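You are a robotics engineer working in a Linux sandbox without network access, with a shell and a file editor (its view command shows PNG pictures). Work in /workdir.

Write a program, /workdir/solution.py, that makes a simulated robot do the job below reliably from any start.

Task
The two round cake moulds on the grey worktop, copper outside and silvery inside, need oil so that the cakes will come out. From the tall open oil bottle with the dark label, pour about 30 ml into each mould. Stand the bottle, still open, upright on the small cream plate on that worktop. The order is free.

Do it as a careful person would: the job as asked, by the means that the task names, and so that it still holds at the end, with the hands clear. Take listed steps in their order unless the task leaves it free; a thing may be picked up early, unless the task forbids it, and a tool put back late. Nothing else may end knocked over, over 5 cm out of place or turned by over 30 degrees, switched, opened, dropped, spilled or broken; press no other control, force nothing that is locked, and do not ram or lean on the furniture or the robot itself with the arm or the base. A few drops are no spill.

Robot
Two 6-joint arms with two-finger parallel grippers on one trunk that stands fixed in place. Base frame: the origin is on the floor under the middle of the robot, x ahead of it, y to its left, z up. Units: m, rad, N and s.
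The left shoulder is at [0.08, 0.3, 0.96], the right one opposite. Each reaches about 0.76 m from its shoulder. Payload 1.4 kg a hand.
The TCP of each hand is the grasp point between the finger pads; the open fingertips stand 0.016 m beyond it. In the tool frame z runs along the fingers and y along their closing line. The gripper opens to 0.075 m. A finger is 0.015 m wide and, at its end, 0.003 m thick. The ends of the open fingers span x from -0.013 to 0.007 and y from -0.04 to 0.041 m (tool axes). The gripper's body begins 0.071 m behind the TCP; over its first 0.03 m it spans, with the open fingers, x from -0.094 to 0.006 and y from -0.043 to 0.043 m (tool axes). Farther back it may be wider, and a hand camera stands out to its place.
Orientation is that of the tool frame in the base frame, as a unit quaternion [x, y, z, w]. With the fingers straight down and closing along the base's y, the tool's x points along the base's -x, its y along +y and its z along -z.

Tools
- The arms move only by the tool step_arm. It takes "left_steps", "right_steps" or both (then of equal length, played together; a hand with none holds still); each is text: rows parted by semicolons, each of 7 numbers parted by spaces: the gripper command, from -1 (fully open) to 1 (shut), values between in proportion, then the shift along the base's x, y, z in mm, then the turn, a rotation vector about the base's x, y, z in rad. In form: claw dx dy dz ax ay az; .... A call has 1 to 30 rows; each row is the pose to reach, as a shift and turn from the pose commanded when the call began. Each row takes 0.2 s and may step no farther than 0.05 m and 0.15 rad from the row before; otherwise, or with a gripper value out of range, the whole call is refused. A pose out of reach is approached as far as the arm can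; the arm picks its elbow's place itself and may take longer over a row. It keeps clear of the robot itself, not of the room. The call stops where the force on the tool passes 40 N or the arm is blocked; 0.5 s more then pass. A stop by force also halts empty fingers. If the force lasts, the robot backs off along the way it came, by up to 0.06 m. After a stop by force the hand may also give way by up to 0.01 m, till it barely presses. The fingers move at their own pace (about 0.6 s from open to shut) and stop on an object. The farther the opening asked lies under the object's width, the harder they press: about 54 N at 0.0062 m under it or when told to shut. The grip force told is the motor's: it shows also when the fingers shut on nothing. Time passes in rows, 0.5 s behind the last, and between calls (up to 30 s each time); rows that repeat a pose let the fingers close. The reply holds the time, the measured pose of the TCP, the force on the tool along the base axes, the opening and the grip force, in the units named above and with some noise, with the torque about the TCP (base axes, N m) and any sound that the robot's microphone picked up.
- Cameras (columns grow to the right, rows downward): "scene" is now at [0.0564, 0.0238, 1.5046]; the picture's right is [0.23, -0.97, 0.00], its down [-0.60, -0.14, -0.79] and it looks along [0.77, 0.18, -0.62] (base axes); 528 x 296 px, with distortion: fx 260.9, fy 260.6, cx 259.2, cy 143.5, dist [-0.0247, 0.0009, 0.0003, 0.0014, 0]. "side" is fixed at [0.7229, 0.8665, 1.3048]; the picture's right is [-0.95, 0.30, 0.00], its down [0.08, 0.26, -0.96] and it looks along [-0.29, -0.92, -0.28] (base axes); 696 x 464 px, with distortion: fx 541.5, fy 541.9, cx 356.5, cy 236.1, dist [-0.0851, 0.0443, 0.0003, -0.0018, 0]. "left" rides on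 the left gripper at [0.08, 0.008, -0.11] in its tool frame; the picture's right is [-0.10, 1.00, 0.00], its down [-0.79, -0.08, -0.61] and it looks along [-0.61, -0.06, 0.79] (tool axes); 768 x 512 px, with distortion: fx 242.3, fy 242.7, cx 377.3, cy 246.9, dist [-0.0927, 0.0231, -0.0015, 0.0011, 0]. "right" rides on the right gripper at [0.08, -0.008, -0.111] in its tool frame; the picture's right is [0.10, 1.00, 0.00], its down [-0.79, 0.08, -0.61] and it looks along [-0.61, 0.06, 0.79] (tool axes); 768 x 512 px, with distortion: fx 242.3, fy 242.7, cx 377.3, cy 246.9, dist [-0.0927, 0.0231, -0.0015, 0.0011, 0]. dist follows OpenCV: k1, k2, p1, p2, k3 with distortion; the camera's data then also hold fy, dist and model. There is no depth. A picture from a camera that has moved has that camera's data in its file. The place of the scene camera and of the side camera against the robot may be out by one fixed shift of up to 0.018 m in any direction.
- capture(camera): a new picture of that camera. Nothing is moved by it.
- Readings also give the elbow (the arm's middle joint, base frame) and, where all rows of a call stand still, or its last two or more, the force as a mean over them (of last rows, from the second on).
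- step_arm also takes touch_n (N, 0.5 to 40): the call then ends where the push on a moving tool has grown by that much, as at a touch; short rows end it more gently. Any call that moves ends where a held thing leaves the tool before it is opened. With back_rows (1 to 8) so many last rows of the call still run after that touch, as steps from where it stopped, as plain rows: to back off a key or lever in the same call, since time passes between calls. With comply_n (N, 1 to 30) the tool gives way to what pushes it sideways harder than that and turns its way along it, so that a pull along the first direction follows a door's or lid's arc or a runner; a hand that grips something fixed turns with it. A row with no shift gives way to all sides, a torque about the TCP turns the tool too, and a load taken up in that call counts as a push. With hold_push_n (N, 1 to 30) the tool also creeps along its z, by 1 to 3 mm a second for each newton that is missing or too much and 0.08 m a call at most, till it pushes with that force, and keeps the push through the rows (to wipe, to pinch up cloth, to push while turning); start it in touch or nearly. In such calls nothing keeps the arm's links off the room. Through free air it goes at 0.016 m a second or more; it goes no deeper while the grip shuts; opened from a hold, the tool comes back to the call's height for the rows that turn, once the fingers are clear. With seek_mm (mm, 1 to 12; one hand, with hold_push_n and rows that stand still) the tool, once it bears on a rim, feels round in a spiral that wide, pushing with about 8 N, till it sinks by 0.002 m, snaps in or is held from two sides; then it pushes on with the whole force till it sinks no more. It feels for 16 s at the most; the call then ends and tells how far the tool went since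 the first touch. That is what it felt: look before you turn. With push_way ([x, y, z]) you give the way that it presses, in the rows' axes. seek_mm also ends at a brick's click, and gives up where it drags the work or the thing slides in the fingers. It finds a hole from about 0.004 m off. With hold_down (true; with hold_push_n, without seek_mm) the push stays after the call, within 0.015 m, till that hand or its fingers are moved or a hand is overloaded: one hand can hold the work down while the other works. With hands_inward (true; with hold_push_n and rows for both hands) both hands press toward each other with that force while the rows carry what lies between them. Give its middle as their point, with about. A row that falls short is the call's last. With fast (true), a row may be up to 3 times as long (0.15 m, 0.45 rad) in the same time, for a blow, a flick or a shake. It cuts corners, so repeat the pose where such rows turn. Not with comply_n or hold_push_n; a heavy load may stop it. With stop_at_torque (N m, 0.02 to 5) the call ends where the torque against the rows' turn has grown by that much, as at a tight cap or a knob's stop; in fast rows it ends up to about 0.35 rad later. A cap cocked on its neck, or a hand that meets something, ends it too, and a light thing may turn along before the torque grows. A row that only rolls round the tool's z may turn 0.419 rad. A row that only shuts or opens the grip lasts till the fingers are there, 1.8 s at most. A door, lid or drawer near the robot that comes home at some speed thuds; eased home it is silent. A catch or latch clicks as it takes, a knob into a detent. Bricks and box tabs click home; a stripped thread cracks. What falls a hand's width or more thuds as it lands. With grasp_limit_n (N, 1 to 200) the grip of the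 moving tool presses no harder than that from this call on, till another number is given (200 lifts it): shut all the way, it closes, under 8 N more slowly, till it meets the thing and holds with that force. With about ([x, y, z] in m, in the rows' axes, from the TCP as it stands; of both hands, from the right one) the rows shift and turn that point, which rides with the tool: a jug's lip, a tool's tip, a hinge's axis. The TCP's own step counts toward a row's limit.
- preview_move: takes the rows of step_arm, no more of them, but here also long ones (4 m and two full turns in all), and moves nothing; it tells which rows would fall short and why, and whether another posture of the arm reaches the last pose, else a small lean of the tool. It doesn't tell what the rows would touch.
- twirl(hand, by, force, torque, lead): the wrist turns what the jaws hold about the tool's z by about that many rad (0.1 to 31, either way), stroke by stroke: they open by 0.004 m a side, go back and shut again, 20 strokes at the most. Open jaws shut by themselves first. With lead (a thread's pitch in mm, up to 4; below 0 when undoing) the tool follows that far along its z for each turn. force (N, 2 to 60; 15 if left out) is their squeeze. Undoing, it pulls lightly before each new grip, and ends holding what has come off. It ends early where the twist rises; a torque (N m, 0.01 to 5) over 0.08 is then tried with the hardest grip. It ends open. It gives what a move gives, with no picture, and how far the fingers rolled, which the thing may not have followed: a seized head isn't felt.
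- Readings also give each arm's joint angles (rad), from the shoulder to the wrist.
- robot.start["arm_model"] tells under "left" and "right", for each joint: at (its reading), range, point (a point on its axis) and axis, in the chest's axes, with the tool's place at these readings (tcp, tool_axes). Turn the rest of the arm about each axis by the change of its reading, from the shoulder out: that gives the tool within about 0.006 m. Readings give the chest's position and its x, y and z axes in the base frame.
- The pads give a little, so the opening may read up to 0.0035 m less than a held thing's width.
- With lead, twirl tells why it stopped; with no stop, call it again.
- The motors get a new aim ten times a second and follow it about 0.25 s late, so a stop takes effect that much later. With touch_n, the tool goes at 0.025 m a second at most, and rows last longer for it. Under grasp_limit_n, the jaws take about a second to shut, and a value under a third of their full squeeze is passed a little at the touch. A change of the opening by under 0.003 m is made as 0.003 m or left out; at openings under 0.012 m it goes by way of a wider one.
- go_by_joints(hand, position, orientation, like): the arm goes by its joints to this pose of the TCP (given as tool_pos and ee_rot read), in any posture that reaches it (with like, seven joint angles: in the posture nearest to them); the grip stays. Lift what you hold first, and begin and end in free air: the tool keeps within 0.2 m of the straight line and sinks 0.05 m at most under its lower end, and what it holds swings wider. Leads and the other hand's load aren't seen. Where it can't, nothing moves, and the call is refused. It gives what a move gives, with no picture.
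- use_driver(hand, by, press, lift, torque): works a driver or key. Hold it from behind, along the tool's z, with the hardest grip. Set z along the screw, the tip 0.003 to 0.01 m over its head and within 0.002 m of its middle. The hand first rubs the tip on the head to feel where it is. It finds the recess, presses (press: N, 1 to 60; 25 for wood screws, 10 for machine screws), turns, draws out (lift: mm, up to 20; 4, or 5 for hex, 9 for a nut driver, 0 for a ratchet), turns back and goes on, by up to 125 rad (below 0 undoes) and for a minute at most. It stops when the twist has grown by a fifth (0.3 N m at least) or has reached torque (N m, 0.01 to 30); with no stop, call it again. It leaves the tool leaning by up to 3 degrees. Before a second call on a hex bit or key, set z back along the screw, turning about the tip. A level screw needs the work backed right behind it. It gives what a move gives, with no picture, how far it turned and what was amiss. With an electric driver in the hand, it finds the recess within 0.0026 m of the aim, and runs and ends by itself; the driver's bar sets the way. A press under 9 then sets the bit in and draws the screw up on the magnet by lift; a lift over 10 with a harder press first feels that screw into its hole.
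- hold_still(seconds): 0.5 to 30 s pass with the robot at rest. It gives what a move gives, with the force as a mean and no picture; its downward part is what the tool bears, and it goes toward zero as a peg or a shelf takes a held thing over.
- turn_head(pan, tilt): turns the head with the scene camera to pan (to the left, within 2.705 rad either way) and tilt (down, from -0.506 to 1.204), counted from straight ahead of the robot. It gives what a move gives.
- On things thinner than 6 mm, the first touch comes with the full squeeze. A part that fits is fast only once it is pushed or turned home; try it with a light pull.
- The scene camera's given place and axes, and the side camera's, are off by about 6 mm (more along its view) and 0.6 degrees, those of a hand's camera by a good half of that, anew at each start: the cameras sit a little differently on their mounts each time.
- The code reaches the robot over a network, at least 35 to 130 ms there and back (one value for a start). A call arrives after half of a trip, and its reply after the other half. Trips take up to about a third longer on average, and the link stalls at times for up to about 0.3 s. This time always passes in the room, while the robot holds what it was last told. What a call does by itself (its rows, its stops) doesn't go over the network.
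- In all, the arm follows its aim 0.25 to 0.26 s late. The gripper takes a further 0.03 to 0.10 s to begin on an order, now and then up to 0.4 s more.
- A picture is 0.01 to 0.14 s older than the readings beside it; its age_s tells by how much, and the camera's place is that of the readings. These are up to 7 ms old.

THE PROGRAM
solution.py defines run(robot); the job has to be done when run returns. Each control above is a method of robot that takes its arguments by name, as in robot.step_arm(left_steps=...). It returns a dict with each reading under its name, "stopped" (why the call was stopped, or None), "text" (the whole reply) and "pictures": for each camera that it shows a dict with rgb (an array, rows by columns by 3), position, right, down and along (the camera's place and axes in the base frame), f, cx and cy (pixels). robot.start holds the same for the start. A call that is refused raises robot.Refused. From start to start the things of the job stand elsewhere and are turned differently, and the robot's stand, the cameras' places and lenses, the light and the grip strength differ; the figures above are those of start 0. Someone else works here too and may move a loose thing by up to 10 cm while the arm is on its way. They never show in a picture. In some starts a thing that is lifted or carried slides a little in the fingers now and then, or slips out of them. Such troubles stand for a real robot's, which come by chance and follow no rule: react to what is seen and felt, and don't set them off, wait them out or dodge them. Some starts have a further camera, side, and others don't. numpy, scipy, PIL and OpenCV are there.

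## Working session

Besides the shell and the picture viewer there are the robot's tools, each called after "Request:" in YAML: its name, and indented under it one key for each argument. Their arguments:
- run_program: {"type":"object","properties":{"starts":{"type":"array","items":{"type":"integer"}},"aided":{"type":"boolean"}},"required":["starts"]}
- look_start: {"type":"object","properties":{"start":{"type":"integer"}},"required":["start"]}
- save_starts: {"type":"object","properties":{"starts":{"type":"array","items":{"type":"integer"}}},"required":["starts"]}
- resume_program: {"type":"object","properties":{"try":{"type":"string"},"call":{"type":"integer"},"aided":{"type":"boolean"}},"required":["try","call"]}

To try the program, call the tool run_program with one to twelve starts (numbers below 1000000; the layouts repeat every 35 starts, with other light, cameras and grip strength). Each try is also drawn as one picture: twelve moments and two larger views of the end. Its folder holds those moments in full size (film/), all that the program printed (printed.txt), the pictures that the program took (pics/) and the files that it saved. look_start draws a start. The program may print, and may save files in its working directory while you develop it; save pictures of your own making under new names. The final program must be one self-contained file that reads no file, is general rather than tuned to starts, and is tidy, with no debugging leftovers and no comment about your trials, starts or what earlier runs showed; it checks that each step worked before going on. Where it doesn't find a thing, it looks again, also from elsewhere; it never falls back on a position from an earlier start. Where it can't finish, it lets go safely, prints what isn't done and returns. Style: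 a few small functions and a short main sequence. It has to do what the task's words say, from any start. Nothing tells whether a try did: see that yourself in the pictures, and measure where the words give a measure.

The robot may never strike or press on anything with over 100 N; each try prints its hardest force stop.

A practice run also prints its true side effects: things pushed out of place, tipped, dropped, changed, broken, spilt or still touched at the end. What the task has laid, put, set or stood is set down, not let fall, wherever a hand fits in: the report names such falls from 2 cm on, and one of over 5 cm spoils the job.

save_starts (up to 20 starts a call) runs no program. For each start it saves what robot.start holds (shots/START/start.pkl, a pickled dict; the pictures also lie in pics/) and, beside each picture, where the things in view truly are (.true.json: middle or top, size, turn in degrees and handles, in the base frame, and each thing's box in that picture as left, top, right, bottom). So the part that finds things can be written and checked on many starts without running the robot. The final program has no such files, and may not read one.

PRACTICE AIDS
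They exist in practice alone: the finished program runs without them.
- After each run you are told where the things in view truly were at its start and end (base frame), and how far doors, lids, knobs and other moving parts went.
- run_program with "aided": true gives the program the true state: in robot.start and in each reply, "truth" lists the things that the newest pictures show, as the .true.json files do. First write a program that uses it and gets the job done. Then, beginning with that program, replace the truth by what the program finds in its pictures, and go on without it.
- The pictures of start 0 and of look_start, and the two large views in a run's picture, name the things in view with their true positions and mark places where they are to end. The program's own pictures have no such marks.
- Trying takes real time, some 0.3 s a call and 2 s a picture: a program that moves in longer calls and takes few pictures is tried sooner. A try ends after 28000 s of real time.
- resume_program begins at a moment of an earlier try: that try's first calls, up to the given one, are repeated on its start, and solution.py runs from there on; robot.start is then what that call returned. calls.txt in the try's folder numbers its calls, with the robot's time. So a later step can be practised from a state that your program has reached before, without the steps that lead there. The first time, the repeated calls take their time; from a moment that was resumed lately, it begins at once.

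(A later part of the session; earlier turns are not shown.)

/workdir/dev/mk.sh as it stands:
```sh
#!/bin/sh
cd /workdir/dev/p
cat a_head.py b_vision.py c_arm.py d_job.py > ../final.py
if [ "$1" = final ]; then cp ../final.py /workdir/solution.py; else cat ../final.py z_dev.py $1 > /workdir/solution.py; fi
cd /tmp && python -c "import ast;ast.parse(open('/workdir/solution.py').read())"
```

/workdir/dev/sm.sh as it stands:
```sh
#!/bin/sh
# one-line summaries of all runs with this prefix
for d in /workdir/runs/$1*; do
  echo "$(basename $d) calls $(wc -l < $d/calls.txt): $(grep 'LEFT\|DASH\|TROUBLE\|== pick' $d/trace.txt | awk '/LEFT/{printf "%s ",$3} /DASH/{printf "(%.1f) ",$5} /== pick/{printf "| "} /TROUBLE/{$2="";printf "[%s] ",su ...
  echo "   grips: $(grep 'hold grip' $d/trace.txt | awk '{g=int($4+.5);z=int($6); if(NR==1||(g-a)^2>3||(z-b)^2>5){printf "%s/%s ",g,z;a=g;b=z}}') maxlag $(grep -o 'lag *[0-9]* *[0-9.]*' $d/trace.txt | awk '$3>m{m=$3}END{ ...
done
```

Request:
run_program:
  starts: [32,11,2010,1075]
  aided: true

```text
start 32: the program ran to its end; ended at 342 s after 372 calls; force stops 0; side effects: none; picture: runs/035_start32/film.png
truly, at the start (base frame, m): oil bottle middle [0.703, 0.009, 1.059], turned -43.0 degrees; copper cake mould middle [0.64, 0.33, 0.931], turned -90.0 degrees; copper cake mould middle [0.62, 0.15, 0.931], turned -90.0 degrees; dessert plate middle [0.588, -0.173, 0.901], turned 149.0 degrees; lid middle [0.55, 0.03, 0.898], turned -90.0 degrees; cutlery drawer middle [0.706, 0.342, 0.753], slid to 0.0 (shut 0.0, open 0.359); utensil drawer middle [0.706, -0.061, 0.753], slid to 0.0 (shut 0.0, open 0.359); lamp button middle [0.815, 0.325, 0.908], slid to -0.0 (shut 0.0, open 0.004); tea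 towel middle [0.746, -0.257, 1.126], its own corners [[0.709, -0.303, 0.891], [0.651, -0.303, 0.951], [0.743, -0.253, 1.495], [0.711, -0.191, 1.111]], 8% lying open; oven temperature dial middle [0.529, 0.7, 0.764], turned to 0.0 degrees (shut 0.0, open 260.0)
truly, at the end (base frame, m): oil bottle middle [0.58, -0.179, 1.064], turned -37.0 degrees; copper cake mould middle [0.64, 0.33, 0.931], turned -90.0 degrees; copper cake mould middle [0.62, 0.15, 0.931], turned -90.0 degrees; dessert plate middle [0.588, -0.173, 0.901], turned 149.0 degrees; oven temperature dial middle [0.529, 0.7, 0.764], turned to 0.0 degrees (shut 0.0, open 260.0); tea towel middle [0.746, -0.257, 1.126], its own corners [[0.709, -0.303, 0.891], [0.651, -0.303, 0.951], [0.743, -0.253, 1.495], [0.711, -0.191, 1.111]], 8% lying open
truly, parts that move: cutlery drawer slides from 0 (shut) to 359 (open) mm: 0 at the start, 0 to 0 on the way, 0 at the end; utensil drawer slides from 0 (shut) to 359 (open) mm: 0 at the start, 0 to 0 on the way, 0 at the end; lamp button slides from 0 (shut) to 4 (open) mm: -0 at the start, -0 to -0 on the way, -0 at the end; oven temperature dial turns from 0 (shut) to 260 (open) degrees: 0 at the start, 0 to 0 on the way, 0 at the end
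Done. The moulds got 29.5 and 32.5 ml.

start 11: the program ran to its end; ended at 419 s after 432 calls; force stops 0; side effects: none; picture: runs/035_start11/film.png
truly, at the start (base frame, m): oil bottle middle [0.769, -0.092, 1.059], turned 2.0 degrees; copper cake mould middle [0.69, 0.23, 0.931], turned -90.0 degrees; copper cake mould middle [0.67, 0.05, 0.931], turned -90.0 degrees; dessert plate middle [0.621, -0.202, 0.901], turned 176.0 degrees; lid middle [0.6, -0.07, 0.898], turned -90.0 degrees; hob four zone key middle [0.604, 0.59, 0.896], slid to -0.0 (shut 0.0, open 0.002); oven temperature dial middle [0.579, 0.6, 0.764], turned to 0.0 degrees (shut 0.0, open 260.0); cutlery drawer middle [0.756, 0.242, 0.753], slid to 0.0 (shut 0.0, open 0.359); hob three zone key middle [0.604, 0.63, 0.896], slid to -0.0 (shut 0.0, open 0.002); utensil drawer middle [0.756, -0.161, 0.753], slid to 0.0 (shut 0.0, open 0.359); hob two zone key middle [0.604, 0.67, 0.896], slid to -0.0 (shut 0.0, open 0.002)
truly, at the end (base frame, m): oil bottle middle [0.624, -0.204, 1.064], turned -2.0 degrees; copper cake mould middle [0.69, 0.23, 0.931], turned -90.0 degrees; copper cake mould middle [0.67, 0.05, 0.931], turned -90.0 degrees; dessert plate middle [0.621, -0.202, 0.901], turned 176.0 degrees; hob four zone key middle [0.604, 0.59, 0.896], slid to -0.0 (shut 0.0, open 0.002); hob three zone key middle [0.604, 0.63, 0.896], slid to -0.0 (shut 0.0, open 0.002); oven temperature dial middle [0.579, 0.6, 0.764], turned to 0.0 degrees (shut 0.0, open 260.0); hob two zone key middle [0.604, 0.67, 0.896], slid to -0.0 (shut 0.0, open 0.002)
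truly, parts that move: hob four zone key slides from 0 (shut) to 2 (open) mm: -0 at the start, -0 to -0 on the way, -0 at the end; oven temperature dial turns from 0 (shut) to 260 (open) degrees: 0 at the start, 0 to 0 on the way, 0 at the end; cutlery drawer slides from 0 (shut) to 359 (open) mm: 0 at the start, 0 to 0 on the way, 0 at the end; hob three zone key slides from 0 (shut) to 2 (open) mm: -0 at the start, -0 to -0 on the way, -0 at the end; utensil drawer slides from 0 (shut) to 359 (open) mm: 0 at the start, 0 to 0 on the way, 0 at the end; hob two zone key slides from 0 (shut) to 2 (open) mm: -0 at the start, -0 to -0 on the way, -0 at the end; lamp button slides from 0 (shut) to 4 (open) mm: -0 at the start, -0 to -0 on the way, -0 at the end
Done. The moulds got 29.5 and 32.6 ml.

start 2010: the program ran to its end; ended at 523 s after 566 calls; force stops 0; side effects: none; picture: runs/035_start2010/film.png
truly, at the start (base frame, m): oil bottle middle [0.694, -0.189, 1.059], turned 107.0 degrees; copper cake mould middle [0.64, 0.13, 0.931], turned -90.0 degrees; copper cake mould middle [0.62, -0.05, 0.931], turned -90.0 degrees; dessert plate middle [0.583, -0.368, 0.901], turned -7.0 degrees; lid middle [0.55, -0.17, 0.898], turned -90.0 degrees; hob four zone key middle [0.554, 0.49, 0.896], slid to -0.0 (shut 0.0, open 0.002); oven temperature dial middle [0.529, 0.5, 0.764], turned to 0.0 degrees (shut 0.0, open 260.0); hob three zone key middle [0.554, 0.53, 0.896], slid to -0.0 (shut 0.0, open 0.002); hob two zone key middle [0.554, 0.57, 0.896], slid to -0.0 (shut 0.0, open 0.002); utensil drawer middle [0.706, -0.261, 0.753], slid to 0.0 (shut 0.0, open 0.359); hob one zone key middle [0.554, 0.61, 0.896], slid to -0.0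 (shut 0.0, open 0.002); cutlery drawer middle [0.706, 0.142, 0.753], slid to 0.0 (shut 0.0, open 0.359)
truly, at the end (base frame, m): oil bottle middle [0.582, -0.373, 1.064], turned 99.0 degrees; copper cake mould middle [0.64, 0.13, 0.931], turned -90.0 degrees; copper cake mould middle [0.62, -0.05, 0.931], turned -90.0 degrees; dessert plate middle [0.583, -0.368, 0.901], turned -7.0 degrees; hob four zone key middle [0.554, 0.49, 0.896], slid to -0.0 (shut 0.0, open 0.002); hob three zone key middle [0.554, 0.53, 0.896], slid to -0.0 (shut 0.0, open 0.002); hob two zone key middle [0.554, 0.57, 0.896], slid to -0.0 (shut 0.0, open 0.002); oven temperature dial middle [0.529, 0.5, 0.764], turned to 0.0 degrees (shut 0.0, open 260.0); hob one zone key middle [0.554, 0.61, 0.896], slid to -0.0 (shut 0.0, open 0.002); lid middle [0.55, -0.17, 0.898], turned -90.0 degrees; tea towel middle [0.746, -0.457, 1.126], its own corners [[0.709, -0.503, 0.891], [0.651, -0.503, 0.951], [0.743, -0.453, 1.495], [0.711, -0.391, 1.111]], 8% lying open
truly, parts that move: hob four zone key slides from 0 (shut) to 2 (open) mm: -0 at the start, -0 to -0 on the way, -0 at the end; oven temperature dial turns from 0 (shut) to 260 (open) degrees: 0 at the start, 0 to 0 on the way, 0 at the end; hob three zone key slides from 0 (shut) to 2 (open) mm: -0 at the start, -0 to -0 on the way, -0 at the end; hob two zone key slides from 0 (shut) to 2 (open) mm: -0 at the start, -0 to -0 on the way, -0 at the end; utensil drawer slides from 0 (shut) to 359 (open) mm: 0 at the start, 0 to 0 on the way, 0 at the end; hob one zone key slides from 0 (shut) to 2 (open) mm: -0 at the start, -0 to -0 on the way, -0 at the end; cutlery drawer slides from 0 (shut) to 359 (open) mm: 0 at the start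, 0 to 0 on the way, 0 at the end; lamp button slides from 0 (shut) to 4 (open) mm: -0 at the start, -0 to -0 on the way, -0 at the end
Trouble: the bottle has slid in the fingers.
Trouble: the bottle has slid in the fingers.
Done. The moulds got 32.0 and 28.1 ml.

start 1075: the program ran to its end; ended at 397 s after 442 calls; force stops 0; side effects: none; picture: runs/035_start1075/film.png
truly, at the start (base frame, m): oil bottle middle [0.583, -0.208, 1.059], turned 178.0 degrees; copper cake mould middle [0.59, 0.13, 0.931], turned -90.0 degrees; copper cake mould middle [0.57, -0.05, 0.931], turned -90.0 degrees; dessert plate middle [0.545, -0.368, 0.901], turned 160.0 degrees; lid middle [0.5, -0.17, 0.898], turned -90.0 degrees; hob four zone key middle [0.504, 0.49, 0.896], slid to -0.0 (shut 0.0, open 0.002); oven temperature dial middle [0.479, 0.5, 0.764], turned to 0.0 degrees (shut 0.0, open 260.0); hob three zone key middle [0.504, 0.53, 0.896], slid to -0.0 (shut 0.0, open 0.002); utensil drawer middle [0.656, -0.261, 0.753], slid to 0.0 (shut 0.0, open 0.359); hob two zone key middle [0.504, 0.57, 0.896], slid to -0.0 (shut 0.0, open 0.002); cutlery drawer middle [0.656, 0.142, 0.753], slid to 0.0 (shut 0.0, open 0.359); hob one zone key middle [0.504, 0.61, 0.896], slid to -0.0 (shut 0.0, open 0.002); lamp button middle [0.765, 0.125, 0.908], slid to -0.0 (shut 0.0, open 0.004); tea towel middle [0.696, -0.457, 1.126], its own corners [[0.659, -0.503, 0.891], [0.601, -0.503, 0.951], [0.693, -0.453, 1.495], [0.661, -0.391, 1.111]], 8% lying open; kitchen roll middle [0.75, -0.115, 1.002], turned -90.0 degrees; bottle stopper middle [0.825, -0.2, 0.909], turned -90.0 degrees
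truly, at the end (base frame, m): oil bottle middle [0.538, -0.367, 1.064], turned 162.0 degrees; copper cake mould middle [0.59, 0.13, 0.931], turned -90.0 degrees; copper cake mould middle [0.57, -0.05, 0.931], turned -90.0 degrees; dessert plate middle [0.545, -0.368, 0.901], turned 160.0 degrees; hob four zone key middle [0.504, 0.49, 0.896], slid to -0.0 (shut 0.0, open 0.002); hob three zone key middle [0.504, 0.53, 0.896], slid to -0.0 (shut 0.0, open 0.002); hob two zone key middle [0.504, 0.57, 0.896], slid to -0.0 (shut 0.0, open 0.002); hob one zone key middle [0.504, 0.61, 0.896], slid to -0.0 (shut 0.0, open 0.002); oven temperature dial middle [0.479, 0.5, 0.764], turned to 0.0 degrees (shut 0.0, open 260.0); lid middle [0.5, -0.17, 0.898], turned -90.0 degrees; tea towel middle [0.696, -0.457, 1.126], its own corners [[0.659, -0.503, 0.891], [0.601, -0.503, 0.951], [0.693, -0.453, 1.495], [0.661, -0.391, 1.111]], 8% lying open
truly, parts that move: hob four zone key slides from 0 (shut) to 2 (open) mm: -0 at the start, -0 to -0 on the way, -0 at the end; oven temperature dial turns from 0 (shut) to 260 (open) degrees: 0 at the start, 0 to 0 on the way, 0 at the end; hob three zone key slides from 0 (shut) to 2 (open) mm: -0 at the start, -0 to -0 on the way, -0 at the end; utensil drawer slides from 0 (shut) to 359 (open) mm: 0 at the start, 0 to 0 on the way, 0 at the end; hob two zone key slides from 0 (shut) to 2 (open) mm: -0 at the start, -0 to -0 on the way, -0 at the end; cutlery drawer slides from 0 (shut) to 359 (open) mm: 0 at the start, 0 to 0 on the way, 0 at the end; hob one zone key slides from 0 (shut) to 2 (open) mm: -0 at the start, -0 to -0 on the way, -0 at the end; lamp button slides from 0 (shut) to 4 (open) mm: -0 at the start, -0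 to -0 on the way, -0 at the end
Done. The moulds got 29.6 and 29.3 ml.
```

```bash
cd /workdir; sh dev/sm.sh 035; grep -c go_by runs/035*/calls.txt; cat dev/t30.py; python dev/t30.py 035
```

```text
035_start1075 calls 442: | 126.4 (96.2) 112.3 (96.7) 104.8 (96.4) 103.0 (96.7) 96.8 97.4 (98.3) 83.8 (98.8) 75.4 (98.4) 73.2 (98.5) 70.7 (98.3) 68.0 
   grips: 122/-1 121/-4 123/-4 121/-4 127/-6 132/-7 137/-8  maxlag 8.5
035_start11 calls 432: | 155.6 (94.5) 150.6 (95.3) 140.8 (95.7) 126.2 125.5 (96.7) 112.6 (97.2) 98.4 (95.8) 98.7 (96.4) 100.3 (97.3) 92.9 
   grips: 121/1  maxlag 10.5
035_start2010 calls 566: | [74.7  the bottle has slid in the fingers] | [158.8  the bottle has slid in the fingers] | 142.7 (95.2) 135.4 (96.0) 124.4 (96.0) 118.1 (95.5) 117.3 (95.8) 110.7 112.9 (97.6) 99.6 (98.1) 88.1 (97.2) 84.8 
   grips: 121/-2 127/-2 127/-6 131/-9 128/-9  maxlag 9.2
035_start32 calls 372: | 152.1 (94.7) 145.8 (95.5) 132.0 (95.2) 122.6 122.1 (96.6) 113.1 (97.3) 103.0 (97.2) 89.6 
   grips: 122/-2 122/1 124/-1 126/5 125/0 129/0  maxlag 10.0
runs/035_start1075/calls.txt:381
runs/035_start11/calls.txt:375
runs/035_start2010/calls.txt:492
runs/035_start32/calls.txt:319
exec(open('/workdir/dev/t14.py').read().split("if __name__")[0])
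import glob,os
first=True
for d in sorted(d for pre in sys.argv[1:] for d in glob.glob(f'/workdir/runs/{pre}*')):
    run=os.path.basename(d);P=pics(run);out=[];last=None
    for l in P:
        b=[t for t in l['truth'] or [] if t['name']=='oil bottle']
        if 'foot' in l: last=l
        if l['cam']=='scene' and b and b[0]['tilt']>80:
            if first: print(b[0]);first=False
            R=Rot.from_quat(last['tool'][1]);ax=R.apply(last['axis']);mouth=np.array(b[0]['centre'])+0.169*ax
            e=min([(mouth-t['centre'])[:2] for t in l['truth'] if 'mould' in t['name']],key=np.linalg.norm)
            out.append('%.0f,%.0f'%tuple(e*1e3))
    print(run,*out)
{'name': 'oil bottle', 'centre': [0.55, -0.215, 1.064], 'size': [0.062, 0.062, 0.338], 'yaw': 170.0, 'tilt': 90, 'foot_top_z': [1.025, 1.104]}
035_start1075 5,2 -1,1 3,1 2,0 5,1 0,-1 4,-0 4,-1 2,-1
035_start11 11,-5 9,-2 10,-5 -6,-16 -23,-7 -6,-9 -6,-14 -24,-9
035_start2010 6,6 1,-3 3,-2 2,-4 5,-3 9,9 4,-3 5,-3
035_start32 12,7 -2,3 -2,5 -29,-28 -32,-21 -32,-23 -31,-25
```

```bash
cd /workdir; grep -v 'search\|standing' runs/035_start2010/trace.txt | sed -n '18,72p' | cut -c1-175
```

```text
  57.8 c39 move r 0 0.640 -0.197 1.015 err [0.4 0.4 1.1] [-0.  -0.   0.1] dq [-0.  -0.  -0.2  0.2 -0.1 -0. ] lag 11  1.3 op 74.9
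  62.7 c45 move r 0 0.693 -0.192 1.014 err [-0.5 -0.7 -0. ] [-0.1  0.  -0.1] dq [-0.  -0.1  0.2 -0.   0.1 -0.1] lag 11  1.3 op 74.9
  74.7 c58 move r 1 0.692 -0.192 1.067 err [ 2.3 -1.  11.5] [ 0.2 -2.1 -0.1] dq [-0.1 -0.2 -0.3 -1.6 -0.  -0.2] lag 34  5.8 op 59.7
  74.7 c59 look pic 8 bias [ 0.8  0.1 -1. ]  ([0.691, -0.19, 1.06], 5, [0.889, 1.232])
  74.7    label -0.0877 0.06/0.05
  74.7 TROUBLE the bottle has slid in the fingers
  74.7 == lower
  77.6 c62 move r 1 0.697 -0.189 1.063 err [ 0.6 -2.3 13.3] [ 0.4 -2.1 -0.5] dq [-0.1 -0.6 -0.1 -1.4  0.4 -0. ] lag 34  6.0 op 59.7
  83.2 c69 move r 0 0.697 -0.192 1.076 err [ 0.3  0.4 -1.5] [-0.   0.2  0.1] dq [ 0.   0.1 -0.1  0.1 -0.1 -0. ] lag 10  1.1 op 59.7
  83.2 c70 look pic 9 bias [ 0.5 -0.  -1. ]  ([0.696, -0.189, 1.059], 1, [0.89, 1.229])
  83.2 == let_go
  96.1 c84 move r 0 0.549 -0.206 1.091 err [-0.3 -0.5 -1.2] [-0.2  0.1  0. ] dq [-0.  -0.   0.1  0.  -0.  -0.2] lag  8  1.1 op 74.5
  96.1 == recover
  96.1 == let_go
 108.5 c98 move r 0 0.399 -0.222 1.105 err [ 0.4  0.2 -2.6] [-0.2  0.3 -0.1] dq [ 0.1  0.2  0.2 -0.1  0.1 -0. ] lag  5  1.0 op 74.5
 108.5 == pick_up
 113.0 c103 move r 0 0.481 -0.213 1.033 err [ 0.2 -0.5 -2.3] [-0.1  0.3 -0.1] dq [-0.1  0.3  0.1 -0.  -0.  -0. ] lag  6  1.0 op 74.5
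 113.0 c104 look pic 10 bias [ 0.3  0.  -1.1]  ([0.692, -0.191, 1.059], 0, [0.89, 1.228])
 123.2 c108 move r 0 0.564 -0.205 1.026 err [ 0.3  0.3 -0.1] [-0.2  0.   0.1] dq [ 0.   0.1 -0.1  0.1 -0.1 -0.2] lag  8  1.0 op 74.5
 123.2 c109 look pic 11 bias [ 0.5  0.2 -1. ]  ([0.692, -0.191, 1.059], 0, [0.89, 1.228])
 134.0 c113 move r 0 0.636 -0.199 1.020 err [ 0.  -0.2  1.6] [ 0.  -0.2 -0.1] dq [ 0.  -0.1 -0.  -0.   0.1  0. ] lag 10  1.2 op 74.5
 134.0 c114 look pic 12 bias [ 0.5 -0.  -0.9]  ([0.692, -0.191, 1.059], 0, [0.89, 1.228])
 141.7 c116 move r 0 0.639 -0.198 1.015 err [ 0.3 -0.3  1.1] [ 0.1 -0.1 -0.2] dq [-0.  -0.  -0.1 -0.   0.1  0.1] lag 10  1.3 op 74.5
 146.7 c122 move r 0 0.692 -0.193 1.013 err [-0.3  0.5  1.2] [0.1 0.  0.1] dq [ 0.  -0.1 -0.   0.2 -0.1  0.1] lag 12  1.3 op 74.5
 158.8 c135 move r 1 0.691 -0.192 1.069 err [1.2 0.2 6.2] [ 0.3 -1.3 -0. ] dq [ 0.  -0.1  0.  -1.3  0.   0. ] lag 39  6.6 op 59.7
 158.8 c136 look pic 13 bias [ 0.9 -0.  -0.9]  ([0.688, -0.192, 1.06], 6, [0.889, 1.232])
 158.8    label -0.0841 0.07/0.06
 158.8 TROUBLE the bottle has slid in the fingers
 158.8 == lower
 161.9 c139 move r 1 0.699 -0.189 1.058 err [ 0.4 -1.8 12.2] [ 0.4 -2.2 -0.3] dq [-0.1 -0.6  0.3 -2.   0.2 -0.1] lag 34  5.8 op 59.7
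 167.5 c146 move r 0 0.700 -0.191 1.071 err [ 0.4 -0.4 -1.6] [-0.1  0.2 -0.1] dq [-0.   0.2 -0.1  0.1  0.1 -0.1] lag 10  1.1 op 59.7
 167.5 c147 look pic 14 bias [ 0.5 -0.  -0.9]  ([0.696, -0.189, 1.06], 2, [0.89, 1.23])
 167.5 == let_go
 181.2 c161 move r 0 0.551 -0.204 1.086 err [-0.3 -0.1 -2.3] [-0.2  0.3  0. ] dq [ 0.   0.1  0.2 -0.   0.  -0.1] lag  8  1.0 op 74.5
 181.2 == recover
 181.2 == let_go
 192.8 c174 move r 0 0.401 -0.220 1.099 err [ 0.2 -0.4 -4.2] [-0.3  0.4 -0.1] dq [-0.   0.2  0.5 -0.2  0.  -0.2] lag  4  0.8 op 74.5
 192.8 == pick_up
 197.5 c179 move r 0 0.480 -0.214 1.033 err [ 0.1  0.1 -1.5] [-0.   0.2  0.1] dq [-0.   0.2  0.1 -0.1 -0.1 -0. ] lag  8  1.1 op 74.5
 197.5 c180 look pic 15 bias [ 0.3  0.1 -1.2]  ([0.692, -0.192, 1.059], 0, [0.89, 1.228])
 207.9 c184 move r 0 0.563 -0.207 1.026 err [-0.3 -0.1 -1.1] [-0.1 -0.1 -0.1] dq [ 0.1  0.1  0.3 -0.5  0.1 -0.1] lag  8  1.2 op 74.5
 207.9 c185 look pic 16 bias [ 0.5  0.1 -1.1]  ([0.692, -0.192, 1.059], 0, [0.89, 1.228])
 217.3 c189 move r 0 0.636 -0.200 1.019 err [-0.5  0.5  2.3] [ 0.  -0.2 -0. ] dq [ 0.1 -0.3  0.1 -0.   0.1  0. ] lag 11  1.5 op 74.5
 217.3 c190 look pic 17 bias [ 0.5  0.1 -1. ]  ([0.692, -0.192, 1.059], 0, [0.89, 1.228])
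 224.6 c192 move r 0 0.638 -0.199 1.015 err [-0.1 -0.5  0.8] [ 0.  -0.1 -0. ] dq [-0.1 -0.1  0.1 -0.1 -0.  -0. ] lag 11  1.5 op 74.5
 229.5 c198 move r 0 0.690 -0.194 1.013 err [ 0.1 -0.4  2.1] [-0. -0.  0.] dq [-0.1 -0.2 -0.2  0.4 -0.1 -0. ] lag 13  1.5 op 74.5
 241.0 c211 move r 1 0.690 -0.193 1.069 err [-0.4 -1.  -7.5] [-0.2  1.1 -0. ] dq [-0.1  0.3  0.1  0.7 -0.1 -0. ] lag 51  8.8 op 59.7
 241.0 c212 look pic 18 bias [ 0.8 -0.2 -0.9]  ([0.692, -0.191, 1.103], 2, [0.933, 1.273])
 241.0    label -0.0681 0.99/0.42
 241.0    hold grip 121.1 z -2.2 y -0.2 pitch 7.6 roll 0.1
 248.6 c221 move r 1 0.690 -0.193 1.130 err [  0.1  -0.6 -10.2] [-0.2  1.5  0.1] dq [-0.1  0.5  0.2  0.8 -0.2  0. ] lag 54  9.2 op 59.7
 248.6 c222 look pic 19 bias [ 1.   0.1 -1. ]  ([0.694, -0.192, 1.159], 1, [0.989, 1.328])
 248.6    label -0.0735 0.91/0.47
 248.6    hold grip 126.5 z -2.6 y -0.5 pitch 8.6 roll 0.3
 253.3 c227 move r 1 0.600 -0.202 1.130 err [ -1.9   0.7 -10.8] [-0.3  1.7  0.3] dq [ 0.   0.2  0.6  0.9 -0.3  0. ] lag 50  9.1 op 59.7
```

```bash
cd /workdir; sh dev/mk.sh; cp -r dev/p dev/p_036
```

```text
(no output)
```

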